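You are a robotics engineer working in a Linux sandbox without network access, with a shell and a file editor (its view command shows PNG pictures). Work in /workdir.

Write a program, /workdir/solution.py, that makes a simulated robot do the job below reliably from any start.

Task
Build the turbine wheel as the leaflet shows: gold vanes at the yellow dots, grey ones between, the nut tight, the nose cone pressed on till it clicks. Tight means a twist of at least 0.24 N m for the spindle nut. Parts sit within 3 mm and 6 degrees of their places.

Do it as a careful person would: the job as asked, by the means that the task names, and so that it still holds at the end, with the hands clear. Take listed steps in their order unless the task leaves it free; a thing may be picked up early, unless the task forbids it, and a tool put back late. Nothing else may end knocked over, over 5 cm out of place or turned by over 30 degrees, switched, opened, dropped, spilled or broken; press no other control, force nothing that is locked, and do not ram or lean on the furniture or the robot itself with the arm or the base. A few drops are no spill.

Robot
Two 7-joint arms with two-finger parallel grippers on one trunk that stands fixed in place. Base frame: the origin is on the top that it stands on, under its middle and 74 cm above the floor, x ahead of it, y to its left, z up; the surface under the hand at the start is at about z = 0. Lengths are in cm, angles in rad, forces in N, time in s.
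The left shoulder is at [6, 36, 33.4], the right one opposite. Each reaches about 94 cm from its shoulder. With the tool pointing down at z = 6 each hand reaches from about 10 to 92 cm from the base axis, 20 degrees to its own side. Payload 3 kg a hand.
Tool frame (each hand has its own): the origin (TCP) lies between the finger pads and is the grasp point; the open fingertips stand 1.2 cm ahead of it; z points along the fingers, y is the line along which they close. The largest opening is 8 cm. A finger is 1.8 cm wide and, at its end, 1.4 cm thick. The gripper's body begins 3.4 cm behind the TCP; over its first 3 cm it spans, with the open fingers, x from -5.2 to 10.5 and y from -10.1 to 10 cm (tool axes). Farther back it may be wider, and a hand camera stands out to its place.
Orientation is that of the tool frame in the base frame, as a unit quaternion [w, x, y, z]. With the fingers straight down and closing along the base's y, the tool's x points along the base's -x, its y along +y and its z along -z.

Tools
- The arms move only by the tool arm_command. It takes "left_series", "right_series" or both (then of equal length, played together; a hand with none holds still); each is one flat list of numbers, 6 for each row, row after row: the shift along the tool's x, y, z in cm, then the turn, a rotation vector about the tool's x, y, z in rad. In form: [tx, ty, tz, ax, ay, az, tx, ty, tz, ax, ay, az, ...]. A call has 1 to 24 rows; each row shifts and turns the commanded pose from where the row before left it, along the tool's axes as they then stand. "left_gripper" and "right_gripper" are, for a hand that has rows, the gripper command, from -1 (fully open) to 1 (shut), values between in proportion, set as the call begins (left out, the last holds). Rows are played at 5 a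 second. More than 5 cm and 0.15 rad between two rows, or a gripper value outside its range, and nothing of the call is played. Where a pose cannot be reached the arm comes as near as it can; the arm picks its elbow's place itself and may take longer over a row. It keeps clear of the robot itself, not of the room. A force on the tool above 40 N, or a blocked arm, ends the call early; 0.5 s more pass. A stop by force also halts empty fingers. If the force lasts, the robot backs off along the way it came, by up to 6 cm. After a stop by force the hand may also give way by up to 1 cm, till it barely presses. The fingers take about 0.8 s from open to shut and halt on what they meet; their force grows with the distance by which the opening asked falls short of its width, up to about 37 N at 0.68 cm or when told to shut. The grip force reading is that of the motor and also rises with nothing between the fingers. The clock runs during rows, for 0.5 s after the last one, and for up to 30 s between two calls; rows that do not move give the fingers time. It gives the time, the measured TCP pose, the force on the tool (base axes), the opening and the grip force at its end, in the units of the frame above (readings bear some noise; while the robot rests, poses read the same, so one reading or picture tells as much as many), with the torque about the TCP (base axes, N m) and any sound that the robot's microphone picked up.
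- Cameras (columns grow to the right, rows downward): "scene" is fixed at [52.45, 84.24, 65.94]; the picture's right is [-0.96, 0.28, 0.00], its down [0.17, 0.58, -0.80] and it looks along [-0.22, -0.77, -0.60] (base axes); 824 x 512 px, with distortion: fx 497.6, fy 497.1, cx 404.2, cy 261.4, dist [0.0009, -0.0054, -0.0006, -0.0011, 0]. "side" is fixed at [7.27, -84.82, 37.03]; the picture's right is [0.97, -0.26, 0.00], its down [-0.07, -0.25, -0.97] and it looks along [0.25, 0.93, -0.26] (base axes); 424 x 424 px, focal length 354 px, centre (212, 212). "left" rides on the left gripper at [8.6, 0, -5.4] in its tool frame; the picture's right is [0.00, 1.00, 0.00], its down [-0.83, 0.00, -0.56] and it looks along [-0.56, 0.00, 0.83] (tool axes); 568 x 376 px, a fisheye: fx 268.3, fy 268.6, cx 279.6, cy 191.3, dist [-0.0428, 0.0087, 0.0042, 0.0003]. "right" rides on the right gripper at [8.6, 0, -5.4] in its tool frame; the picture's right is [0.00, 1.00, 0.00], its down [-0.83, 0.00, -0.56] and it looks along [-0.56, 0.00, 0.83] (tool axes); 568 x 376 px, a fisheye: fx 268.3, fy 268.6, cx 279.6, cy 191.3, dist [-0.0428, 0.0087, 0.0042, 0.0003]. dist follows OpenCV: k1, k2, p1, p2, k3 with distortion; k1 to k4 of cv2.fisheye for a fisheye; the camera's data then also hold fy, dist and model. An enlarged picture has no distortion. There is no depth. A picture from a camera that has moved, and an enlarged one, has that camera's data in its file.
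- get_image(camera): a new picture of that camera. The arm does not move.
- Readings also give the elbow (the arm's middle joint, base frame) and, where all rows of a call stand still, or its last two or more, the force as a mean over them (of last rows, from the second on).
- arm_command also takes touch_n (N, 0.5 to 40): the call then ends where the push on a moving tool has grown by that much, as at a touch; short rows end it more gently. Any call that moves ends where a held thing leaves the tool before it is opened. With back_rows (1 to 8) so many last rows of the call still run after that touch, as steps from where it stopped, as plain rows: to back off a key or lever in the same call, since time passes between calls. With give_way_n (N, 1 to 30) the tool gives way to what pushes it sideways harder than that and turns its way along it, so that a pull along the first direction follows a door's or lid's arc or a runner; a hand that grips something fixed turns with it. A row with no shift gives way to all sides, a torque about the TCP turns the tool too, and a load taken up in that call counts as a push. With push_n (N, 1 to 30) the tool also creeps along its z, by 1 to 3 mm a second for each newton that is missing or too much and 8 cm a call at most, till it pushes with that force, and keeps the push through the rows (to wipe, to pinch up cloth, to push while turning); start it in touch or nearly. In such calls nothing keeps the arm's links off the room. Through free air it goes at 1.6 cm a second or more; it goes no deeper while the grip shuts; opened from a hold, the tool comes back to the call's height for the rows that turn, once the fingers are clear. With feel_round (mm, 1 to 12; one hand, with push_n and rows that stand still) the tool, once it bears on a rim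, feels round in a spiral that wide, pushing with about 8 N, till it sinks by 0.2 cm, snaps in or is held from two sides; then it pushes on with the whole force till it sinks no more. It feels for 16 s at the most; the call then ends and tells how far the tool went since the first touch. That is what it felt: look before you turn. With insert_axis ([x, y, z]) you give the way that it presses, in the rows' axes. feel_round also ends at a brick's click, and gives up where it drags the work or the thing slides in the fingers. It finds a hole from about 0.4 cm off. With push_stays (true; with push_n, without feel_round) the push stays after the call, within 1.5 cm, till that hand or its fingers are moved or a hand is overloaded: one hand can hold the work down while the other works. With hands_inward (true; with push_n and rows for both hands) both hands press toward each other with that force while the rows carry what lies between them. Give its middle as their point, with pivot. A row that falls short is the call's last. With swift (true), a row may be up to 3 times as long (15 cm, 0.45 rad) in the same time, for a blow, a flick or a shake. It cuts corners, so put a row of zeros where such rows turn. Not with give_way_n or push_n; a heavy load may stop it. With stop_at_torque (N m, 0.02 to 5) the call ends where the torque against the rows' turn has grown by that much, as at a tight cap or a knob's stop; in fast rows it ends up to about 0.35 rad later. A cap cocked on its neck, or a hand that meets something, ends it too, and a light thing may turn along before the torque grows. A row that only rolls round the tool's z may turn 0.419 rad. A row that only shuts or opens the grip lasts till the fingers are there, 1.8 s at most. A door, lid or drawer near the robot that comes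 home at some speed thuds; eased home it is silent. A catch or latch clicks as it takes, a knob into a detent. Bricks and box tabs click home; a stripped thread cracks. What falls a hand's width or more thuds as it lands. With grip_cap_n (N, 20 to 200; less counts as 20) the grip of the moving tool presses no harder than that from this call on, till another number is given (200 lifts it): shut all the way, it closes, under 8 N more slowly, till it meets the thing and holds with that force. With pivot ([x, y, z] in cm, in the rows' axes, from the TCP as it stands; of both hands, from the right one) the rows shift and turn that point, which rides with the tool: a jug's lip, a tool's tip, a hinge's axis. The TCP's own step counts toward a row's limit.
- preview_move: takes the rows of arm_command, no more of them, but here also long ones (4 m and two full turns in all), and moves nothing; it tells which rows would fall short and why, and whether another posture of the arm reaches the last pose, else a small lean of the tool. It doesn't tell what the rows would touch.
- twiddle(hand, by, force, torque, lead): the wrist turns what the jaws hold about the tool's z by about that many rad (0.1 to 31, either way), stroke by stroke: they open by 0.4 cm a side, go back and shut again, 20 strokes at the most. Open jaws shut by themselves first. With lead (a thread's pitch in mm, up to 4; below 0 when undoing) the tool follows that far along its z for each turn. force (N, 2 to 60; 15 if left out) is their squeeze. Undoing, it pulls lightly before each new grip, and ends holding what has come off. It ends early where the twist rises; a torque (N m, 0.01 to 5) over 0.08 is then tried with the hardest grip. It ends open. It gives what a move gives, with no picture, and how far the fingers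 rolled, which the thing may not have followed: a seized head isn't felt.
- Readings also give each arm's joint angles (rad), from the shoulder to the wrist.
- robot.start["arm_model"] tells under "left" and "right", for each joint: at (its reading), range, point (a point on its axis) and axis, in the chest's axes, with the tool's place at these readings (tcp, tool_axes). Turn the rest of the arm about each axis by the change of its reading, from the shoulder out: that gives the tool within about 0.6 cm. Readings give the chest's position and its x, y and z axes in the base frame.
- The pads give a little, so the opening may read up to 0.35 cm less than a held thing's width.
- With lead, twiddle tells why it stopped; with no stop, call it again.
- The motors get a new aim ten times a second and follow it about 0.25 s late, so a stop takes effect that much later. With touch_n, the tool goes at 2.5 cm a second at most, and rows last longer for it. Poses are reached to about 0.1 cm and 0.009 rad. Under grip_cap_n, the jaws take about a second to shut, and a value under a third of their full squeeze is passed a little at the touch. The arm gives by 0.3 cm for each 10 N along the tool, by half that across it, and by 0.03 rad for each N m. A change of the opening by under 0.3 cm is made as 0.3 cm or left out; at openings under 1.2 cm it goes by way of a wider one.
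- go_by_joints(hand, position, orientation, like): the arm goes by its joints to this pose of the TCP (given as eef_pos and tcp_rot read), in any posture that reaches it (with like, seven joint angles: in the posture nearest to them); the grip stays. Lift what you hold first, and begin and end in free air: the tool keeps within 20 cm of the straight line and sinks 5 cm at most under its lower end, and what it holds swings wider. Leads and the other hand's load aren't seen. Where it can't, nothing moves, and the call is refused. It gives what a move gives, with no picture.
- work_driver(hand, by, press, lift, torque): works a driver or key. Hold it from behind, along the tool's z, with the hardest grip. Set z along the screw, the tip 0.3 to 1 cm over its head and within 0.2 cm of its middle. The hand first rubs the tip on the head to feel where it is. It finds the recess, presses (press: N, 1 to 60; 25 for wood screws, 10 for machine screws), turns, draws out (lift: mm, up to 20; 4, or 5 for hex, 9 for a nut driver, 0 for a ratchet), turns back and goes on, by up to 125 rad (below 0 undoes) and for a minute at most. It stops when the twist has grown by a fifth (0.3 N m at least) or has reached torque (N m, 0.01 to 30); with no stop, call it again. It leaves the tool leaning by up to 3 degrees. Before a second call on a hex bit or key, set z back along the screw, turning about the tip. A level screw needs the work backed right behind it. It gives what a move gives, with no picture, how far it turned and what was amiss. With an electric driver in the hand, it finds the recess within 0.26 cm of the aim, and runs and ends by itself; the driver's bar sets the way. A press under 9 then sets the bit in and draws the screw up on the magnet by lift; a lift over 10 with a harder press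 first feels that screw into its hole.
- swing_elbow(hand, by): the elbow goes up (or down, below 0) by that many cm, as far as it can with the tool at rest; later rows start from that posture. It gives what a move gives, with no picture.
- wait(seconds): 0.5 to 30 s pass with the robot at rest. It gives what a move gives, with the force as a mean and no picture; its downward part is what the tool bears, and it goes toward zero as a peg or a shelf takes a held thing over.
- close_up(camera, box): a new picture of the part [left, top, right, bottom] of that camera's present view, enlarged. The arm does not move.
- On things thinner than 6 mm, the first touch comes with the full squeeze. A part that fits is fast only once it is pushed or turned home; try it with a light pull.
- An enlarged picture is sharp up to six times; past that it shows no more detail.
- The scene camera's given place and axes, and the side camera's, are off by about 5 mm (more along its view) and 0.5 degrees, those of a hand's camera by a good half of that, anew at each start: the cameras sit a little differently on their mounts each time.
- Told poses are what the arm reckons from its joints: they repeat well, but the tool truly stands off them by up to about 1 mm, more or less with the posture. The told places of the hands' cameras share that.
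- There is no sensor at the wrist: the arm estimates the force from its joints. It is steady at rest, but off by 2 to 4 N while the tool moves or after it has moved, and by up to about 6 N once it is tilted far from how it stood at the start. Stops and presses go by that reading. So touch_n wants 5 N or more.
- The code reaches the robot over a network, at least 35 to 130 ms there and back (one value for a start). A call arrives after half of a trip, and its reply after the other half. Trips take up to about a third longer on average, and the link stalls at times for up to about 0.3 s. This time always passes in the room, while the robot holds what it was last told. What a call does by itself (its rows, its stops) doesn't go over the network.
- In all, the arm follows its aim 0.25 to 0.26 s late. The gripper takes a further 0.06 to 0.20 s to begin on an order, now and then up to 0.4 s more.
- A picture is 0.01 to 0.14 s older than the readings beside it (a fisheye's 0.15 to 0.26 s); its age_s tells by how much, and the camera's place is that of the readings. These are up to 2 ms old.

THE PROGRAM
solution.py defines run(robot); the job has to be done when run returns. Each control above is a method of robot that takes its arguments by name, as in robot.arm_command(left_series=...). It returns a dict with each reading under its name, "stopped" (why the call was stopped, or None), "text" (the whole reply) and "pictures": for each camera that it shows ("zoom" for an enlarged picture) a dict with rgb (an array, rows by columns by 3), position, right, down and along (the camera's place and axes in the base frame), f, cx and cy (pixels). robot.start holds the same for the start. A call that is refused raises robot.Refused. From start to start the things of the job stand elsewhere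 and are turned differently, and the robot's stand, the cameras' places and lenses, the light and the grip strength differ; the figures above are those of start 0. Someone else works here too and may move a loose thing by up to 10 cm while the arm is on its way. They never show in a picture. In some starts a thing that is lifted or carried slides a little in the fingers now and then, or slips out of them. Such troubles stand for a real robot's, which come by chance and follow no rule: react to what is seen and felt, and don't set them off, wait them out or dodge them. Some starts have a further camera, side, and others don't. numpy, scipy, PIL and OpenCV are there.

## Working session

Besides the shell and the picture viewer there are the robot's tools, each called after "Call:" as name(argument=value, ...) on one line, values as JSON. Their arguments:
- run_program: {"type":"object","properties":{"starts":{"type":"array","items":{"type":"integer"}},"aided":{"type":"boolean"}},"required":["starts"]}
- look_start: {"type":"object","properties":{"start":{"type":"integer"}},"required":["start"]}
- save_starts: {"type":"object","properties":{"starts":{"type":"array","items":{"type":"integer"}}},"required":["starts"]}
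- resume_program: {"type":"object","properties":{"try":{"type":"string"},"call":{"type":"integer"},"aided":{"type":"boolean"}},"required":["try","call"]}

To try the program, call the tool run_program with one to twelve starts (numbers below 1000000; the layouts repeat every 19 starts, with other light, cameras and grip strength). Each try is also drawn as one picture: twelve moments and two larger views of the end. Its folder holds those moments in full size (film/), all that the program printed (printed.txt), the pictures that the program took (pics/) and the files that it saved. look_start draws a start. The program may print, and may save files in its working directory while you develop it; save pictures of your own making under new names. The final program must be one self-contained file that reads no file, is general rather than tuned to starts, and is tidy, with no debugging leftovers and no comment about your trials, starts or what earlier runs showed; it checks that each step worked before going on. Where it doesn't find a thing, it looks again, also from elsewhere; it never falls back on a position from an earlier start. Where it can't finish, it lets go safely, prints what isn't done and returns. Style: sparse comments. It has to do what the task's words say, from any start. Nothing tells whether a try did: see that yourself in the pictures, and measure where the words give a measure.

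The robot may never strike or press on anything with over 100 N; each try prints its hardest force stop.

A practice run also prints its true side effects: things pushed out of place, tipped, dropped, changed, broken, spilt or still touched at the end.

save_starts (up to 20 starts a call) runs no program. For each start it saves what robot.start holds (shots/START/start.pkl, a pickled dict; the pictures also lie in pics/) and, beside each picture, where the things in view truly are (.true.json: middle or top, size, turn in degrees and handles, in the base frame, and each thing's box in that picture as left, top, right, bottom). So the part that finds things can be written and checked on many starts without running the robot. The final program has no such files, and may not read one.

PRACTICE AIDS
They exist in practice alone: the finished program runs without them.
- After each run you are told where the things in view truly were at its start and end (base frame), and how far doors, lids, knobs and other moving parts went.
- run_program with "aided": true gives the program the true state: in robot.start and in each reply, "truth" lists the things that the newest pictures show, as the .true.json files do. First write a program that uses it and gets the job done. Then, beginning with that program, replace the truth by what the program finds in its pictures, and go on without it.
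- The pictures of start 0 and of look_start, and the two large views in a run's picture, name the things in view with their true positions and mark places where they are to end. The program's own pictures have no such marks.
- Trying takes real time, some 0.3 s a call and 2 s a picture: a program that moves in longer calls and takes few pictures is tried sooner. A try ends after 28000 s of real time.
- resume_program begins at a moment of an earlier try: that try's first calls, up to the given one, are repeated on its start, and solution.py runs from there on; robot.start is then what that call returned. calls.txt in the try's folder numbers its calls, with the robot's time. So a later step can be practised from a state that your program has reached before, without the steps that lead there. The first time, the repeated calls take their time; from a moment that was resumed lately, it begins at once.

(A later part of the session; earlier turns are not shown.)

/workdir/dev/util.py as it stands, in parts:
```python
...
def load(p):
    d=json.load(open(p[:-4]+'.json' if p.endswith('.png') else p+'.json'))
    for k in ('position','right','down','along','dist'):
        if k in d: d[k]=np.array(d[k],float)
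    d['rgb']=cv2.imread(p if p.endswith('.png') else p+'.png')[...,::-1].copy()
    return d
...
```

```bash
cd /workdir; ls; ls src dev runs; cat src/a_geom.py; cat src/c_arm.py
```

```text
dev
pics
runs
shots
solution.py
src
start0
dev:
a.png
base0.py
exp_base.py
f1.py
f2.py
f3.py
f4.py
fitdev.py
lay.py
layouts.pkl
m0.png
m1.png
m2.png
mont.py
nut.png
t1.py
told.png
tool.png
util.py

runs:
002_start0
003_start0
004_start0
005_start0
006_start0
007_start0
008_start0
009_start0
010_start0
011_start0
012_start0

src:
a_geom.py
c_arm.py
"""Builds the turbine wheel: sleeve, disc, gold vanes, grey vanes, cover, washer, nut, nose cone.

Lengths are in cm. A pose is a 4 x 4 matrix. All looking is done with the hand cameras, by
fitting the edges of a model of each part to enlarged pictures.
"""
import cv2
import numpy as np
from scipy.spatial.transform import Rotation

PI = np.pi


def pose(p=(0, 0, 0), turn=(0, 0, 0)):
    T = np.eye(4)
    T[:3, :3] = Rotation.from_rotvec(turn).as_matrix()
    T[:3, 3] = p
    return T


def flat(x, y, z=0.0, yaw=0.0):
    return pose((x, y, z), (0, 0, yaw))


def inv(T):
    out = np.eye(4)
    out[:3, :3] = T[:3, :3].T
    out[:3, 3] = -T[:3, :3].T @ T[:3, 3]
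    return out


def apply(T, P):
    return np.asarray(P, float) @ T[:3, :3].T + T[:3, 3]


def turn_of(T):
    return Rotation.from_matrix(T[:3, :3]).as_rotvec()


def yaw_of(T):
    return np.arctan2(T[1, 0], T[0, 0])


def tilt_of(T):
    return np.arccos(np.clip(T[2, 2], -1, 1))


def wrap(a, period=2 * PI):
    return (a + period / 2) % period - period / 2


def norm(v):
    return np.linalg.norm(v, axis=-1)


def raised(T, dz):
    return pose((0, 0, dz)) @ T


def polygon(r, n, phase=0.0):
    a = phase + 2 * PI * np.arange(n) / n
    return np.c_[r * np.cos(a), r * np.sin(a)]


def rectangle(x0, x1, y0, y1):
    return np.array([[x0, y0], [x1, y0], [x1, y1], [x0, y1]], float)


class Shape:
    """The edges of a part as sample points, and the solids that can hide them."""

    def __init__(self, gap):
        self.gap = gap
        self.points, self.tangents = np.zeros((0, 3)), np.zeros((0, 3))
        self.flanks, self.prisms, self.tubes = [], [], []

    def add(self, points, tangents):
        self.points = np.vstack([self.points, points])
        self.tangents = np.vstack([self.tangents, tangents])

    def sample(self, a, b):
        a, b = np.array(a, float), np.array(b, float)
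        n = max(1, int(round(norm(b - a) / self.gap)) - 1)
        return a + np.outer((np.arange(n) + 1) / (n + 1), b - a), np.tile((b - a) / norm(b - a), (n, 1))

    def line(self, a, b):
        self.add(*self.sample(a, b))

    def loop(self, corners, z):
        for a, b in zip(corners, np.roll(corners, -1, 0)):
            self.line([*a, z], [*b, z])

    def circle(self, r, z, centre=(0, 0)):
        c = polygon(1, max(12, int(2 * PI * r / self.gap)))
        self.add(np.c_[r * c + centre, np.full(len(c), z)], np.c_[-c[:, 1], c[:, 0], np.zeros(len(c))])

    def prism(self, corners, z0, z1, edges=True):
        side = np.roll(corners, -1, 0) - corners
        n = np.c_[side[:, 1], -side[:, 0]] / norm(side)[:, None]
        A = np.vstack([np.c_[n, np.zeros(len(n))], [0, 0, 1], [0, 0, -1]])
        self.prisms.append((A, np.r_[(n * corners).sum(1), z1, -z0]))
        if edges:
            self.loop(corners, z0)
            self.loop(corners, z1)
            for c in corners:
                self.line([*c, z0], [*c, z1])

    def tube(self, bore, r, z0, z1, rims=(0, 1), flank=True):
        self.tubes.append((bore, r, z0, z1))
        for i in rims:
            self.circle(r, (z0, z1)[i])
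        if flank:
            self.flanks.append((r, z0, r, z1))

    def hides(self, P, eye, margin=-0.004):
        """Which of the points P lie behind a solid, seen from eye (both in the part's frame)."""
        D = eye - P
        t0 = 0.04 / norm(D)
        hidden = np.zeros(len(P), bool)
        with np.errstate(divide='ignore', invalid='ignore'):
            for A, b in self.prisms:
                slope, room = D @ A.T + 1e-12, b + margin - P @ A.T
                t = room / slope
                enter = np.maximum(np.where(slope < 0, t, -np.inf).max(1), t0)
                hidden |= enter < np.minimum(np.where(slope > 0, t, np.inf).min(1), 1)
            for bore, r, z0, z1 in self.tubes:
                ta, tb = (z0 - margin - P[:, 2]) / D[:, 2], (z1 + margin - P[:, 2]) / D[:, 2]
                lo, hi = np.maximum(np.minimum(ta, tb), t0), np.minimum(np.maximum(ta, tb), 1)
                mid = np.clip(-(P[:, :2] * D[:, :2]).sum(1) / ((D[:, :2] ** 2).sum(1) + 1e-12), lo, hi)
                near, first, last = (norm(P[:, :2] + t[:, None] * D[:, :2]) for t in (mid, lo, hi))
                hidden |= (lo < hi) & (near < r + margin) & (np.maximum(first, last) > bore - margin)
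        return hidden

    def visible(self, eye):
        parts = [(self.points, self.tangents)]
        rho, phi = np.hypot(eye[0], eye[1]), np.arctan2(eye[1], eye[0])
        for r0, z0, r1, z1 in self.flanks:
            c = (r0 + (r1 - r0) / (z1 - z0) * (eye[2] - z0)) / max(rho, 1e-6)
            for a in (phi + np.arccos(c), phi - np.arccos(c)) if abs(c) < 1 else ():
                u = np.array([np.cos(a), np.sin(a)])
                parts.append(self.sample([*(r0 * u), z0], [*(r1 * u), z1]))
        P, T = np.vstack([p for p, _ in parts]), np.vstack([t for _, t in parts])
        keep = ~self.hides(P, eye)
        return P[keep], T[keep]


def signed_angle(a, b, axis):
    return np.arctan2((np.cross(a, b) * axis).sum(-1), (a * b).sum(-1))


def spun(v, axis, a):
    """v turned by a about an axis that is square to it."""
    return v * np.cos(a)[..., None] + np.cross(axis, v) * np.sin(a)[..., None]


class Arm:
    """Closed-form kinematics of one arm, in the joint angles that the robot reports."""
    UPPER, FORE, CRANK, WRIST, TOOL = 31.6, 38.4, 8.25, 8.8, 20.7

    def __init__(self, name, start):
        model = start['arm_model'][name]
        self.name = name
        self.shoulder = np.add(model['point'][0], start['chest position'])
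        self.side = np.sign(self.shoulder[1])
        self.limits = np.array(model['range'])
        self.sign = np.array([-self.side, 1, -self.side, 1, -self.side, 1, -self.side])

    def frames(self, q):
        """Tool pose, and the points and axes of the links, for any array of postures."""
        q = np.moveaxis(np.asarray(q, float) * self.sign, -1, 0)
        up = np.zeros(q.shape[1:] + (3,)) + [0, 0, 1]
        a2 = spun(np.array([0, 1.0, 0]), up, q[0])
        upper = spun(up, a2, q[1])
        a4 = spun(a2, upper, q[2])
        fore = spun(upper, a4, q[3])
        a6 = spun(a4, fore, q[4])
        z = spun(fore, a6, q[5])
        out = np.cross(z, a6)
        elbow = self.shoulder + self.UPPER * upper + self.CRANK * np.cross(a4, upper)
        wrist = elbow - self.CRANK * np.cross(a4, fore) + self.FORE * fore
        y = spun(a6, z, q[6])
        T = np.zeros(q.shape[1:] + (4, 4))
        T[..., :3, :] = np.stack([np.cross(y, z), y, z, wrist + self.WRIST * out + self.TOOL * z], -1)
        T[..., 3, 3] = 1
        return T, dict(a2=a2, upper=upper, a4=a4, elbow=elbow, fore=fore, wrist=wrist, a6=a6, out=out)

    def tool(self, q):
        return self.frames(q)[0]

    def postures(self, T, q7):
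        """All postures within the joint limits that reach T with one of the wrist rolls q7."""
        q7 = np.tile(q7, 4)
        bend, flip = np.repeat([[1, -1, 1, -1], [1, 1, -1, -1]], len(q7) // 4, 1)
        z, up = T[:3, 2], np.array([0, 0, 1.0])
        a6 = spun(T[:3, 1], z, -q7 * self.sign[6])
        out = np.cross(z, a6)
        w = T[:3, 3] - self.TOOL * z - self.WRIST * out - self.shoulder
        d = norm(w)
        la, lb = np.hypot(self.UPPER, self.CRANK), np.hypot(self.FORE, self.CRANK)
        ka, kb = np.arctan2(self.CRANK, self.UPPER), np.arctan2(self.CRANK, self.FORE)
        with np.errstate(invalid='ignore', divide='ignore'):
            q4 = PI + ka + kb - np.arccos((la ** 2 + lb ** 2 - d ** 2) / (2 * la * lb))
            lean = np.arccos((lb ** 2 + d ** 2 - la ** 2) / (2 * lb * d)) + kb
            wo, wz = (w * out).sum(1), w @ z
            phi = np.arctan2(wz, wo) + bend * np.arccos(d * np.cos(lean) / np.hypot(wo, wz))
            fore = out * np.cos(phi)[:, None] + z * np.sin(phi)[:, None]
            a4 = np.cross(w, fore)
            a4 /= norm(a4)[:, None]
            upper = spun(fore, a4, -q4)
            a2 = np.cross(up, upper) * flip[:, None]
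            a2 /= norm(a2)[:, None]
            q = np.c_[np.arctan2(-a2[:, 0], a2[:, 1]), signed_angle(up, upper, a2), signed_angle(a2, a4, upper), q4,
                      signed_angle(a4, a6, fore), wrap(signed_angle(fore, z, a6) - 1.3) + 1.3, q7 * self.sign[6]]
        q *= self.sign
        return q[self.slack(q) > 0]

    def slack(self, q):
        return np.minimum(q - self.limits[:, 0], self.limits[:, 1] - q).min(-1)
```

```bash
cd /workdir; cat dev/fitdev.py; cat dev/exp_base.py; cat dev/util.py; cat dev/mont.py
```

```text
import sys,pickle
exec(open('/workdir/src/a_geom.py').read())
from scipy.optimize import least_squares
np.set_printoptions(precision=3,suppress=True,linewidth=170)
MOUNT=np.eye(4); MOUNT[:3,:3]=np.array([[0,1,0],[-0.8268,0,-0.5625],[-0.5625,0,0.8268]]).T; MOUNT[:3,3]=[8.6,0,-5.4]
def feat(rgb): return cv2.GaussianBlur(np.sqrt(rgb.astype(np.float32)+8)*16,(0,0),1.0)
def proj(c,Q): return np.c_[c['cx']+c['f']*Q[:,0]/Q[:,2],c['cy']+c['f']*Q[:,1]/Q[:,2]]
def measure(c,img,M,P,T,L):
    u=proj(c,apply(M,P)); t=proj(c,apply(M,P+0.01*T))-u; t/=norm(t)[:,None]; n=np.c_[-t[:,1],t[:,0]]
    s=np.arange(-L-2,L+3); w=np.arange(-3,4,1.5)
    G=u[:,None,None]+s[None,:,None,None]*n[:,None,None]+w[None,None,:,None]*t[:,None,None]
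    G=G.astype(np.float32).reshape(len(u),-1,2)
    pr=cv2.remap(img,G[...,0],G[...,1],cv2.INTER_LINEAR).reshape(len(u),len(s),len(w),3).mean(2)
    g=norm(pr[:,2:]-pr[:,:-2])/2
    pk=(g[:,1:-1]>=g[:,2:])&(g[:,1:-1]>g[:,:-2]); d=s[2:-2]
    sc=np.where(pk,g[:,1:-1],0)*np.exp(-0.5*(d/(0.6*L))**2); k=sc.argmax(1); i=np.arange(len(u))
    a,b,cc=g[i,k],g[i,k+1],g[i,k+2]
    off=d[k]+0.5*(a-cc)/np.minimum(a-2*b+cc,-1e-6)
    ok=(sc[i,k]>0)&(b>3)&(u.min(1)>L+4)&(u.max(1)<568-L-4)
    return u+off[:,None]*n,n,ok,np.minimum(b/10,1)
def draw(c,M,shape,name=None,sc=1):
    im=np.ascontiguousarray(c['rgb'][...,::-1]); P,T=shape.visible(inv(M)[:3,3])
    if sc!=1: im=cv2.resize(im,None,fx=sc,fy=sc,interpolation=cv2.INTER_CUBIC)
    for u in proj(c,apply(M,P)):
        u=(u+0.5)*sc-0.5
        cv2.circle(im,(int(u[0]*16),int(u[1]*16)),18,(0,0,255),-1,cv2.LINE_AA,4)
    return im
def told(c):
    T=np.eye(4); T[:3,:3]=np.array([c['right'],c['down'],c['along']]).T; T[:3,:3]=Rotation.from_matrix(T[:3,:3]).as_matrix(); T[:3,3]=c['position']; return T
def tool(d):
    T=np.eye(4); T[:3,3]=d['pose'][0]; T[:3,:3]=told(d['pic'])[:3,:3]@MOUNT[:3,:3].T; return T
def bundle(views,x0,sig,place,make,Ls=(25,15,8,5,3,3)):
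    """x dict; place(x,i)->model-to-camera; make(x,i)->Shape"""
    keys=list(x0); x=np.array([x0[k] for k in keys],float); x00=x.copy(); s=np.array([sig[k] for k in keys],float)
    imgs=[feat(v['rgb']) for v in views]
    X=lambda v: dict(zip(keys,v))
    for L in Ls:
        obs=[]
        for i,c in enumerate(views):
            M=place(X(x),i); sh=make(X(x),i); eye=inv(M)[:3,3]
            P,T=allpts(sh,eye); vis=~sh.hides(P,eye)&np.isfinite(P[:,0])
            tg,n,ok,w=measure(c,imgs[i],M,P[vis],T[vis],L)
            obs.append((np.flatnonzero(vis)[ok],tg[ok],n[ok],w[ok]))
        def res(v,per=False):
            r=[];cache={}
            for i,c in enumerate(views):
                M=place(X(v),i); sh=make(X(v),i,cache); P,_=allpts(sh,inv(M)[:3,3]); idx,tg,n,w=obs[i]
                r.append(((proj(c,apply(M,P[idx]))-tg)*n).sum(1))
            return r if per else np.concatenate(r)
        W=np.concatenate([o[3] for o in obs])
        r0=res(x); J=np.array([(res(x+1e-4*np.eye(len(x))[j])-r0)/1e-4 for j in range(len(x))]).T
        dx=np.zeros(len(x))
        for it in range(15):
            r=r0+J@dx; w=W/(1+(r/max(0.7,L/5))**2)/4
            H=J.T@(J*w[:,None])+np.diag(1/s**2)
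            dx=np.linalg.solve(H,-J.T@(w*r0)-(x-x00)/s**2)
        x=x+dx
    print('median res per view',np.array([np.median(np.abs(r)) for r in res(x,True)]))
    return X(x),X(np.sqrt(np.diag(np.linalg.inv(H))))
def allpts(sh,eye):
    parts=[(sh.points,sh.tangents)]; rho,phi=np.hypot(eye[0],eye[1]),np.arctan2(eye[1],eye[0])
    for r0,z0,r1,z1 in sh.flanks:
        c=(r0+(r1-r0)/(z1-z0)*(eye[2]-z0))/max(rho,1e-6)
        for sg in (1,-1):
            a=phi+sg*np.arccos(np.clip(c,-1,1)); u=np.array([np.cos(a),np.sin(a)])
            p,t=sh.sample([*(r0*u),z0],[*(r1*u),z1]); parts.append((p if abs(c)<1 else p*np.nan,t))
    return np.vstack([p for p,_ in parts]),np.vstack([t for _,t in parts])
class Fixed(Shape):
    "fixed sample counts so that dimensions can be varied"
    def sample(self,a,b):
        a,b=np.array(a,float),np.array(b,float); n=self.n
        return a+np.outer((np.arange(n)+1)/(n+1),b-a),np.tile((b-a)/norm(b-a),(n,1))
    def circle(self,r,z,centre=(0,0),n=60):
        c=polygon(1,n); self.add(np.c_[r*c+centre,np.full(n,z)],np.c_[-c[:,1],c[:,0],np.zeros(n)])
    def __init__(s,n): Shape.__init__(s,1); s.n=n
def cached(f):
    def g(x,i,cache=None):
        if cache is None: return f(x)
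        if 's' not in cache: cache['s']=f(x)
        return cache['s']
    return g
def show(x,e,skip=()): print({k:(round(float(x[k]),3),round(float(e[k]),3)) for k in x if not k.startswith(skip)})
D=pickle.load(open('/workdir/runs/006_start0/views.pkl','rb'))
import pickle
np.set_printoptions(precision=3,suppress=True,linewidth=170)
DOWN=pose(turn=(0,PI,0))
def grip(x,y,z,yaw,pitch=0):
    "tool x points along yaw"
    return flat(x,y,z,yaw+PI)@DOWN@pose(turn=(0,pitch,0))
class Bot:
    def __init__(s,r): s.r=r; s.last=dict(r.start); s.arm={h:Arm(h,r.start) for h in ('left','right')}; s.data=[]; s.cmd={}
    def T(s,h):
        q=s.last[h+'_tcp_rot']; T=pose(s.last[h+'_eef_pos']); T[:3,:3]=Rotation.from_quat([*q[1:],q[0]]).as_matrix(); return T
    def q(s,h): return np.array(s.last[h+'_joint angles'])
    def call(s,n,**kw):
        o=getattr(s.r,n)(**kw); s.last.update(o); return o
    def rep(s,tag,h,o):
        extra={k:v for k,v in o.items() if not k.startswith(('left_','right_','chest','left j','right j')) and k not in('text','pictures','truth','stops so far') and not k.startswith('stopped in')}
        print(tag,np.array(o[h+'_eef_pos']),'F',o[h+'_force'],'M',o[h+'_ft_torque'],'op',o[h+'_opening'],o[h+'_finger_force'],extra)
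    def go(s,h,T,like=None):
        a=s.arm[h]
        if like is None:
            Q=a.postures(T,np.arange(-3.6,2.05,0.02)); like=Q[(np.abs(Q[:,2])+0.3*np.abs(Q[:,4])+0.1*np.abs(Q[:,0])+10*np.maximum(0.2-a.slack(Q),0)).argmin()]
        x,y,z,w=Rotation.from_matrix(T[:3,:3]).as_quat(); t0=s.last['time']
        o=s.call('go_by_joints',hand=h,position=T[:3,3].tolist(),orientation=[w,x,y,z],like=like.tolist())
        s.cmd[h]=T
        print('go',round(o['time']-t0,1),'s dq',s.q(h)-like,'err',s.T(h)[:3,3]-T[:3,3],turn_of(inv(T)@s.T(h)),o['stopped'])
        return o
    def line(s,h,T,step=4.5,tag="",hold=0,**kw):
        T0=s.cmd.get(h,s.T(h)); d=T[:3,3]-T0[:3,3]; rv=turn_of(inv(T0)@T); n=int(max(1,np.ceil(norm(d)/step),np.ceil(norm(rv)/0.14)))
        rows=[];R=T0
        for i in range(n): rows+=[*(R[:3,:3].T@d/n),*(rv/n)]; R=R@pose(turn=rv/n)
        o=s.call('arm_command',**{h+'_series':[float(x) for x in rows]+[0]*6*hold},**kw)
        s.cmd[h]=s.T(h) if o['stopped'] or 'push_n' in kw else T
        if tag: print('   err',s.T(h)[:3,3]-T[:3,3],turn_of(inv(T)@s.T(h))); s.rep(tag,h,o)
        return o
    def jaws(s,h,w,tag='',**kw):
        o=s.call('arm_command',**{h+'_series':[0]*6,h+'_gripper':1-w/4},**kw)
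        if tag: s.rep(tag,h,o)
    def snap(s,h,name,box):
        s.call('wait',seconds=0.5)
        z=s.r.close_up(camera=h,box=box)['pictures']['zoom']; T=s.T(h)
        s.data.append(dict(name=name,hand=h,pic=z,pose=(T[:3,3],T[:3,:3]),opening=s.last[h+'_opening'],truth=s.last.get('truth')))
        pickle.dump(s.data,open('views.pkl','wb'))
def preview(b,h,Ts,n=8):
    rows=[]; A=b.T(h)
    for T in Ts:
        d=T[:3,3]-A[:3,3]; rv=turn_of(inv(A)@T); R=A
        for i in range(n): rows+=[*(R[:3,:3].T@d/n),*(rv/n)]; R=R@pose(turn=rv/n)
        A=T
    o=b.r.preview_move(**{h+'_series':[float(x) for x in rows]})
    return o
import json,numpy as np,cv2
def load(p):
    d=json.load(open(p[:-4]+'.json' if p.endswith('.png') else p+'.json'))
    for k in ('position','right','down','along','dist'):
        if k in d: d[k]=np.array(d[k],float)
    d['rgb']=cv2.imread(p if p.endswith('.png') else p+'.png')[...,::-1].copy()
    return d
def ray(pic,u,v):
    x=(u-pic['cx'])/pic['f']; y=(v-pic['cy'])/pic.get('fy',pic['f'])
    return x*pic['right']+y*pic['down']+pic['along']
def back(pic,u,v,z):
    r=ray(pic,u,v); return pic['position']+r*(z-pic['position'][2])/r[2]
def backp(pic,u,v,p0,n):
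    r=ray(pic,u,v); n=np.array(n,float); return pic['position']+r*((np.array(p0)-pic['position'])@n)/(r@n)
def ortho(pic,p0,ex,ey,half,res=0.01):
    """resample picture on plane through p0 with axes ex (right), ey (up)"""
    g=np.arange(-half,half+1e-9,res); X,Y=np.meshgrid(g,-g)
    P=np.array(p0,float)+X[...,None]*np.array(ex,float)+Y[...,None]*np.array(ey,float)
    d=P-pic['position']; z=d@pic['along']
    u=pic['cx']+pic['f']*(d@pic['right'])/z; v=pic['cy']+pic.get('fy',pic['f'])*(d@pic['down'])/z
    return cv2.remap(pic['rgb'],u.astype(np.float32),v.astype(np.float32),cv2.INTER_CUBIC)
def grid(im,half,res,step=1.0):
    im=np.ascontiguousarray(im[...,::-1]); n=im.shape[0]; o=im.copy()
    for t in np.arange(-np.floor(half/step)*step,half+1e-9,step):
        k=int(round((t+half)/res))
        cv2.line(o,(k,0),(k,n),(0,0,255),1); cv2.line(o,(0,k),(n,k),(0,0,255),1)
    im=cv2.addWeighted(im,0.7,o,0.3,0)
    for t in np.arange(-np.floor(half/step)*step,half+1e-9,step):
        k=int(round((t+half)/res))
        cv2.putText(im,f'{t:g}',(k+2,12),0,0.4,(255,255,0),1); cv2.putText(im,f'{-t:g}',(2,k-2),0,0.4,(255,255,0),1)
    return im
import sys,cv2,numpy as np,glob
# mont.py out cols size rot files...
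out,cols,size,rot=sys.argv[1],int(sys.argv[2]),int(sys.argv[3]),int(sys.argv[4])
ims=[]
for f in sys.argv[5:]:
    i=cv2.imread(f)
    if rot: i=i[::-1,::-1]
    s=size/max(i.shape[:2]); i=cv2.resize(i,None,fx=s,fy=s,interpolation=cv2.INTER_AREA if s<1 else cv2.INTER_CUBIC)
    cv2.putText(i,f.split('/')[-1][:-4],(3,14),0,0.45,(0,255,255),1)
    ims.append(i)
H=max(i.shape[0] for i in ims);W=max(i.shape[1] for i in ims)
rows=-(-len(ims)//cols)
m=np.zeros((rows*H,cols*W,3),np.uint8)
for k,i in enumerate(ims): m[k//cols*H:k//cols*H+i.shape[0],k%cols*W:k%cols*W+i.shape[1]]=i
cv2.imwrite(out,m)
```

View /workdir/start0/pics/000_scene.png

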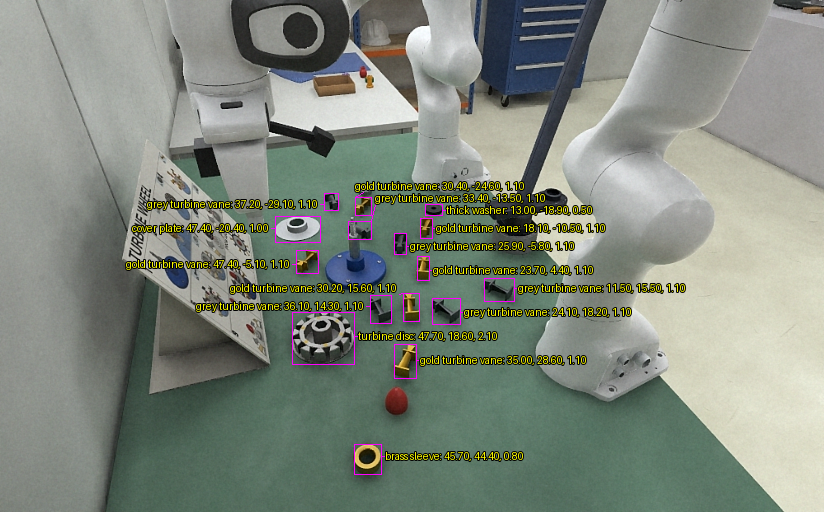

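```bash
cd /workdir; cat dev/lay.py; ls runs/009_start0 runs/009_start0/pics | head -80; cat runs/009_start0/calls.txt | tail -30; ls shots/0 shots/0/pics; python3 -c "
import pickle
d=pickle.load(open('shots/1/start.pkl','rb'))
for k,v in d.items():
    print(k, type(v), (v if k not in ('pictures','arm_model','text') else ''))
for k,v in d['pictures'].items(): print(k,{a:b for a,b in v.items() if a!='rgb'})
print(d['arm_model']['left']['range'],d['arm_model']['right']['range'])
"
```

```text
import sys; sys.path.insert(0,'dev')
from util import *
import pickle
S=4
tiles=[]; out={}
for i in range(19):
    T=json.load(open(f'shots/{i}/pics/000_scene.true.json'))['things']
    p=load(f'shots/{i}/pics/000_scene')
    o=ortho(p,[35,0,0.8],[0,-1,0],[1,0,0],70,0.25)
    f=o.astype(float); blue=((f[...,2]>1.5*f[...,0])&(f[...,2]>1.25*f[...,1])).astype(np.uint8)
    k=cv2.getStructuringElement(cv2.MORPH_ELLIPSE,(51,51)).astype(np.float32); sc=cv2.filter2D(blue.astype(np.float32),-1,k); sc[:200]=0; sc[330:]=0
    v,u=np.unravel_index(sc.argmax(),sc.shape); st=np.array([35+70-v*0.25,70-u*0.25])
    im=np.ascontiguousarray(o[...,::-1]); px=lambda x,y:(int((70-y)*4),int((105-x)*4))
    cv2.circle(im,px(*st),39,(255,255,0),1)
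    for s in (1,-1): cv2.circle(im,px(6,36*s),40,(0,0,255),2); cv2.circle(im,px(6,36*s),108,(0,0,255),1)
    vs=[]
    for t in T:
        x,y,_=t['centre']; a=np.radians(t['yaw'])
        if 'vane' in t['name']:
            cv2.arrowedLine(im,px(x,y),px(x+6*np.cos(a),y+6*np.sin(a)),(0,255,255) if 'gold' in t['name'] else (255,255,255),2,tipLength=0.3)
            vs.append((np.hypot(x-st[0],y-st[1]),min(np.hypot(x-6,y-36),np.hypot(x-6,y+36)),t['yaw'],np.sign(y-st[1])))
        else: cv2.circle(im,px(x,y),int(t['size'][0]*2),(255,0,255),2)
    vs=np.array(vs); print(i,st,'near stand',np.sort(vs[:,0])[:4].round(1),'near base',np.sort(vs[:,1])[:3].round(1),'yaw',np.abs(vs[:,2]).min(),np.abs(vs[:,2]).max(),(np.sign(vs[:,2])==vs[:,3]).sum())
    cv2.putText(im,str(i),(5,150),0,0.8,(0,255,255),2)
    tiles.append(cv2.resize(im[120:430],None,fx=0.85,fy=0.85,interpolation=cv2.INTER_AREA)); out[i]=dict(stand=st,things=T)
tiles.append(tiles[0]*0)
cv2.imwrite('dev/a.png',np.vstack([np.hstack(tiles[j*4:j*4+4]) for j in range(5)]))
pickle.dump(out,open('dev/layouts.pkl','wb'))
runs/009_start0:
calls.txt
film
film.png
pics
printed.txt
solution.py
views.pkl

runs/009_start0/pics:
071_zoom.json
071_zoom.png
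077_zoom.json
077_zoom.png
080_zoom.json
080_zoom.png
089_zoom.json
089_zoom.png
094_zoom.json
094_zoom.png
097_zoom.json
097_zoom.png
102_zoom.json
102_zoom.png
55 70.5 s arm_command
56 71.6 s wait
57 71.7 s close_up
58 74.5 s go_by_joints
59 79.2 s go_by_joints
60 80.2 s wait
61 80.3 s close_up
62 83.5 s go_by_joints
63 84.6 s wait
64 84.7 s close_up
65 91.1 s go_by_joints
66 92.0 s arm_command
67 94.4 s arm_command
68 96.1 s arm_command
69 97.5 s arm_command
70 98.6 s wait
71 98.7 s close_up
72 100.4 s go_by_joints
73 103.4 s arm_command
74 104.5 s wait
75 104.5 s close_up
76 106.3 s arm_command
77 107.4 s wait
78 107.5 s close_up
79 108.7 s arm_command
80 109.7 s arm_command
81 110.7 s wait
82 110.8 s close_up
83 113.7 s go_by_joints
84 116.3 s go_by_joints
shots/0:
pics
start.pkl

shots/0/pics:
000_left.json
000_left.png
000_left.true.json
000_right.json
000_right.png
000_right.true.json
000_scene.json
000_scene.png
000_scene.true.json
000_side.json
000_side.png
000_side.true.json
stopped <class 'NoneType'> None
text <class 'str'> 
time <class 'float'> 0.0
left_eef_pos <class 'list'> [58.47, 11.06, 42.42]
left_tcp_rot <class 'list'> [0.0, 0.001, 1.0, 0.0]
left_force <class 'list'> [0.0, 0.0, 0.0]
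left_ft_torque <class 'list'> [0.0, 0.0, 0.0]
left_opening <class 'float'> 8.01
left_finger_force <class 'float'> 0.1
left_joint angles <class 'list'> [0.361, 0.058, 0.086, 1.759, -0.005, 1.325, 0.447]
left_elbow <class 'list'> [15.12, 31.81, 64.5]
right_eef_pos <class 'list'> [45.78, -30.83, 41.61]
right_tcp_rot <class 'list'> [0.0, 0.0, 1.0, 0.0]
right_force <class 'list'> [0.0, 0.0, 0.0]
right_ft_torque <class 'list'> [0.0, 0.0, 0.0]
right_opening <class 'float'> 8.01
right_finger_force <class 'float'> 0.1
right_joint angles <class 'list'> [0.044, -0.501, 0.072, 2.353, 0.035, 1.288, 0.098]
right_elbow <class 'list'> [-1.99, -35.7, 65.08]
chest position <class 'list'> [0.0, -0.01, 33.41]
chest axes <class 'list'> [[1.0, 0.0, 0.0], [0.0, 1.0, 0.0], [0.0, 0.0, 1.0]]
pictures <class 'dict'> 
arm_model <class 'dict'> 
scene {'position': array([ 9.45, 75.8 , 65.18]), 'right': array([-0.9289, -0.3703,  0.    ]), 'down': array([-0.2027,  0.5086, -0.8368]), 'along': array([ 0.3098, -0.7773, -0.5475]), 'f': 520.1, 'cx': 404.2, 'cy': 261.4, 'fy': 519.5, 'dist': array([ 0.0009, -0.0054, -0.0006, -0.0011,  0.    ]), 'model': 'radial', 'age_s': 0.029}
right {'position': array([ 37.09, -30.87,  46.93]), 'right': array([ 0.e+00,  1.e+00, -4.e-04]), 'down': array([8.259e-01, 3.000e-04, 5.638e-01]), 'along': array([ 5.638e-01, -4.000e-04, -8.259e-01]), 'f': 268.3, 'cx': 279.6, 'cy': 191.3, 'fy': 268.6, 'dist': array([-0.0428,  0.0087,  0.0042,  0.0003]), 'model': 'fisheye', 'age_s': 0.179}
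left {'position': array([49.9 , 11.18, 47.82]), 'right': array([4.e-04, 1.e+00, 1.e-03]), 'down': array([ 8.260e-01, -8.000e-04,  5.637e-01]), 'along': array([ 5.637e-01,  5.000e-04, -8.260e-01]), 'f': 268.3, 'cx': 279.6, 'cy': 191.3, 'fy': 268.6, 'dist': array([-0.0428,  0.0087,  0.0042,  0.0003]), 'model': 'fisheye', 'age_s': 0.226}
side {'position': array([ 11.16, -82.82,  54.87]), 'right': array([ 0.9876, -0.1569,  0.    ]), 'down': array([-0.0708, -0.4455, -0.8925]), 'along': array([ 0.14  ,  0.8814, -0.4511]), 'f': 372.1, 'cx': 212.0, 'cy': 212.0, 'age_s': 0.047}
[[-2.86234, 2.86234], [-1.72788, 1.72788], [-2.86234, 2.86234], [0.10472, 3.03687], [-2.86234, 2.86234], [-0.57596, 3.12414], [-3.64774, 2.07694]] [[-2.86234, 2.86234], [-1.72788, 1.72788], [-2.86234, 2.86234], [0.10472, 3.03687], [-2.86234, 2.86234], [-0.57596, 3.12414], [-3.64774, 2.07694]]
```

```bash
cd /workdir; cat dev/f2.py; cat dev/f3.py; cat dev/f4.py; cat dev/f1.py
```

```text
exec(open('/workdir/dev/fitdev.py').read())
import os
CAL={'l':pose([-0.126,-0.013,0.141],[0.001,-0.001,0.003]),'r':pose([0.098,-0.037,0.493],[-0.005,-0.002,-0.003])}
def go(V,make,x0,Ls=(25,15,10,6,4,3,3),fix=(),out=None,sc=1):
    sig={k:(1e-4 if k in fix else 0.2) for k in x0}
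    for i in range(len(V)):
        for j in range(6): x0[f'_{i}{j}']=0; sig[f'_{i}{j}']=0.04 if j<3 else 0.001
    def place(x,i):
        return inv(tool(V[i])@MOUNT@CAL[V[i]['hand'][0]]@pose([x[f'_{i}{j}'] for j in range(3)],[x[f'_{i}{j}'] for j in range(3,6)]))@flat(x['x'],x['y'],x.get('z',0),x.get('yaw',0))
    x,e=bundle([d['pic'] for d in V],x0,sig,place,make,Ls=Ls); show(x,e,('_',))
    return [draw(V[i]['pic'],place(x,i),make(x,i),sc=sc) for i in range(len(V))]
def rot2(P,a): return np.array(P)@np.array([[np.cos(a),np.sin(a)],[-np.sin(a),np.cos(a)]])
@cached
def disc(x):
    s=Fixed(4)
    s.tube(0,x['R'],0,x['zf'],flank=False); s.tube(0,x['rh'],x['zf'],x['zh'],rims=(1,))
    s.loop(polygon(x['hex'],6,PI/6),x['zh'])
    c=np.cos(PI/12)
    s.loop(polygon(x['ai']/c,12,PI/12),x['zr']); s.loop(polygon(x['ao']/c,12,PI/12),x['zr'])
    s.tubes.append((x['ai']+0.05,x['ao'],x['zf'],x['zr']))
    for p in polygon(x['rd'],6): s.circle(x['d'],x['zr'],p,n=12)
    for k in range(12):
        a=k*PI/6
        def tooth(x1,y1,x2,y2,rm):
            m=lambda p: rot2([p[0],-p[1]],PI/6)
            return rot2([[x1,y1],[x2,y2],rot2([rm,0],PI/12),m([x2,y2]),m([x1,y1])],a)
        lo=tooth(x['ao'],x['y1'],x['x2'],x['y2'],x['rm']); s.prism(lo,x['zf'],x['zc'],edges=False)
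        for p in lo[[1,3]]: s.line([*p,x['zf']],[*p,x['zc']])
        for i in (0,1,2,3): s.line([*lo[i],x['zc']],[*lo[i+1],x['zc']])
        for i in (1,2): s.line([*lo[i],x['zf']],[*lo[i+1],x['zf']])
        hi=tooth(x['tx1'],x['ty1'],x['tx2'],x['ty2'],x['trm']); s.prism(hi,x['zc'],x['zt'],edges=False)
        s.loop(hi,x['zt'])
    return s
if __name__=='__main__':
  V=[d for d in D if d['name'] in('disc','slot')]
  ims=go(V,disc,dict(x=47.7,y=18.6,yaw=PI/2,R=5.6,zf=0.3,rh=1.65,zh=4.1,hex=1.13,ai=3.2,ao=4.0,zr=2.5,rd=3.6,d=0.35,y1=0.66,x2=5.15,y2=0.37,rm=5.15,zc=2.25,tx1=4.08,ty1=0.8,tx2=5.1,ty2=0.5,trm=5.1,zt=2.5),Ls=(12,10,8,6,4,3,3,3))
  cv2.imwrite('/workdir/dev/a.png',np.hstack([ims[i] for i in (1,5,6)]))
__name__='x'
exec(open('/workdir/dev/f2.py').read())
@cached
def disc2(x):
    s=Fixed(4)
    s.tube(0,x['R'],0,x['zf'],flank=False); s.tube(0,x['rh'],x['zf'],x['zh'],rims=(1,))
    c=np.cos(PI/12)
    s.loop(polygon(x['ai']/c,12,PI/12),x['zr']); s.loop(polygon(x['ao']/c,12,PI/12),x['zr'])
    s.tubes.append((x['ai']+0.05,x['ao'],x['zf'],x['zr']))
    for p in polygon(x['rd'],6): s.circle(x['d'],x['zr'],p,n=12)
    for k in range(12):
        a=k*PI/6
        def tooth(x1,y1,x2,y2,rm):
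            m=lambda p: rot2([p[0],-p[1]],PI/6)
            return rot2([[x1,y1],[x2,y2],rot2([rm,0],PI/12),m([x2,y2]),m([x1,y1])],a)
        lo=tooth(x['x1'],x['y1'],x['x2'],x['y2'],x['rm']); s.prism(lo,x['zf'],x['zc'],edges=False)
        s.line([*rot2([x['x1'],-0.6],a),x['zc']],[*rot2([x['x1'],0.6],a),x['zc']])
        for p in lo[[1,3]]: s.line([*p,x['zf']],[*p,x['zc']])
        for i in (0,1,2,3): s.line([*lo[i],x['zc']],[*lo[i+1],x['zc']])
        hi=tooth(x['tx1'],x['ty1'],x['tx2'],x['ty2'],x['trm']); s.prism(hi,x['zc'],x['zt'],edges=False)
        s.loop(hi,x['zt'])
    return s
V=[d for d in D if d['name'] in('disc','slot')]
go(V,disc2,dict(x=47.73,y=18.65,yaw=1.579,R=5.6,zf=0.3,rh=1.7,zh=4.1,ai=3.2,ao=3.97,zr=2.5,rd=3.62,d=0.325,x1=4.1,y1=0.67,x2=5.2,y2=0.37,rm=5.24,zc=2.3,tx1=4.14,ty1=0.77,tx2=5.08,ty2=0.5,trm=5.12,zt=2.5),Ls=(3,3,3,2,2,2))
@cached
def vane(x):
    s=Fixed(8)
    s.prism(np.array([[x['x0'],-x['w0']],[x['x1'],-x['w1']],[x['x1'],x['w1']],[x['x0'],x['w0']]]),x['zb'],x['zr'])
    s.prism(rectangle(x['x1'],x['x2'],-x['wp'],x['wp']),0,x['zp'])
    s.prism(rectangle(x['x3'],2.75,-x['ws'],x['ws']),0,x['zs'])
    s.prism(np.array([[x['x2'],-0.45],[x['x3'],-0.65],[x['x3'],0.65],[x['x2'],0.45]]),0.3,1.9,edges=False)
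    return s
v0=dict(x0=-2.75,w0=0.63,x1=-1.55,w1=0.32,x2=-1.25,wp=1.15,x3=2.45,ws=1.3,zb=0,zr=2.2,zp=2.2,zs=2.2)
V=[d for d in D if d['name']=='gold']; V.pop(2)
a=go(V,vane,dict(x=35,y=28.6,yaw=0.94,**v0),Ls=(15,10,8,6,4,3,3))
V=[d for d in D if d['name']=='grey']; V.pop(2)
b=go(V,vane,dict(x=37.2,y=-29.1,yaw=-1.5,**v0),Ls=(15,10,8,6,4,3,3))
@cached
def ring(x):
    s=Fixed(6); s.tube(x['b'],x['r'],0,x['h']); s.circle(x['b'],x['h']-x['c']); s.circle(x['b'],x['c']); return s
c=go([d for d in D if d['name']=='sleeve'],ring,dict(x=45.7,y=44.4,b=1.13,r=1.9,h=1.6,c=0.1),Ls=(12,8,6,4,3))
@cached
def cover(x):
    s=Fixed(6); s.tube(x['b'],x['R'],0,x['t'],flank=False); s.tube(x['b'],x['r'],x['t'],x['h']); s.circle(x['b'],x['h']); s.circle(x['b'],0); return s
d=go([d for d in D if d['name']=='cover'],cover,dict(x=47.4,y=-20.4,b=1.78,r=2.4,h=1.9,R=5.4,t=0.3),Ls=(12,8,6,4,3))
@cached
def cone(x):
    s=Fixed(6); s.tube(0,x['r0'],0,1.1,rims=(0,))
    s.flanks+=[(x['r0'],x['z1'],x['r2'],2.35),(x['r2'],2.35,x['r3'],3.45),(x['r3'],3.45,x['r4'],x['z4'])]; s.circle(x['r4'],x['z4']); return s
e=go([d for d in D if d['name']=='cone'],cone,dict(x=39.2,y=36.7,r0=1.8,z1=1.2,r2=1.5,r3=0.95,r4=0.25,z4=4.3),Ls=(25,15,12,8,6,4,3),fix=('r0',))
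cv2.imwrite('/workdir/dev/a.png',np.vstack([np.hstack([a[1],a[3],b[2]]),np.hstack([c[0],d[0],e[0]])]))
__name__='x'
exec(open('/workdir/dev/f2.py').read())
D=pickle.load(open('/workdir/runs/009_start0/views.pkl','rb'))
@cached
def ring(x):
    s=Fixed(6); s.tube(x['b'],x['r'],0,x['h']); s.circle(x['b'],x['h']-x['c']); s.circle(x['b'],x['c']); return s
c=go([d for d in D if d['name']=='nut'],ring,dict(x=27.6,y=-33.2,b=0.6,r=1.8,h=1.4,c=0.1),Ls=(8,6,4,3))
cv2.imwrite('/workdir/dev/nut.png',c[1])
exec(open('/workdir/dev/fitdev.py').read())
V=[d for d in D if d['name'] in('stand','spindle')]
@cached
def make(x):
    s=Fixed(8)
    s.tube(0,x['R'],0,x['H'],rims=(0,),flank=False); s.circle(x['Rt'],x['H'])
    s.tube(0,x['rb'],x['H'],x['hb'])
    hx=polygon(x['rh'],6); s.prism(hx,x['hb'],x['hh'],edges=False); s.loop(hx,x['hb']); s.loop(hx,x['hh'])
    for c in hx: s.line([*c,x['hb']],[*c,x['hh']])
    s.tube(0,x['rt'],x['hh']+0.2,12.4,rims=()); s.tube(0,x['rp'],12.6,x['hp'],rims=())
    for c in polygon(x['rs'],3,x['as']): s.circle(x['s'],x['zs'],c,n=16)
    return s
x0=dict(x=37.9,y=0.4,yaw=0,R=6.5,Rt=6.45,H=1.2,rb=1.9,hb=4.0,rh=1.1,hh=9.35,rt=0.6,rp=0.4,hp=13.5,rs=5.2,s=0.42,zs=1.3); x0['as']=PI
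sig={k:0.2 for k in x0}; sig['x']=sig['y']=1
for h in 'lr':
    for j in range(6): x0[h+str(j)]=0; sig[h+str(j)]=0.3 if j<3 else 0.01
for mode in ('told','tool'):
    def cam(x,i):
        h=V[i]['hand'][0]; dl=pose([x[h+str(j)] for j in range(3)],[x[h+str(j)] for j in range(3,6)])
        return (told(V[i]['pic']) if mode=='told' else tool(V[i])@MOUNT)@dl
    place=lambda x,i: inv(cam(x,i))@flat(x['x'],x['y'],0,x['yaw'])
    x,e=bundle([d['pic'] for d in V],x0,sig,place,make,Ls=(25,20,15,10,8,6))
    show(x,e)
    cv2.imwrite(f'/workdir/dev/{mode}.png',np.vstack([np.hstack([draw(V[i]['pic'],place(x,i),make(x,i)) for i in r]) for r in ([0,4,7],[8,10,14])]))
```

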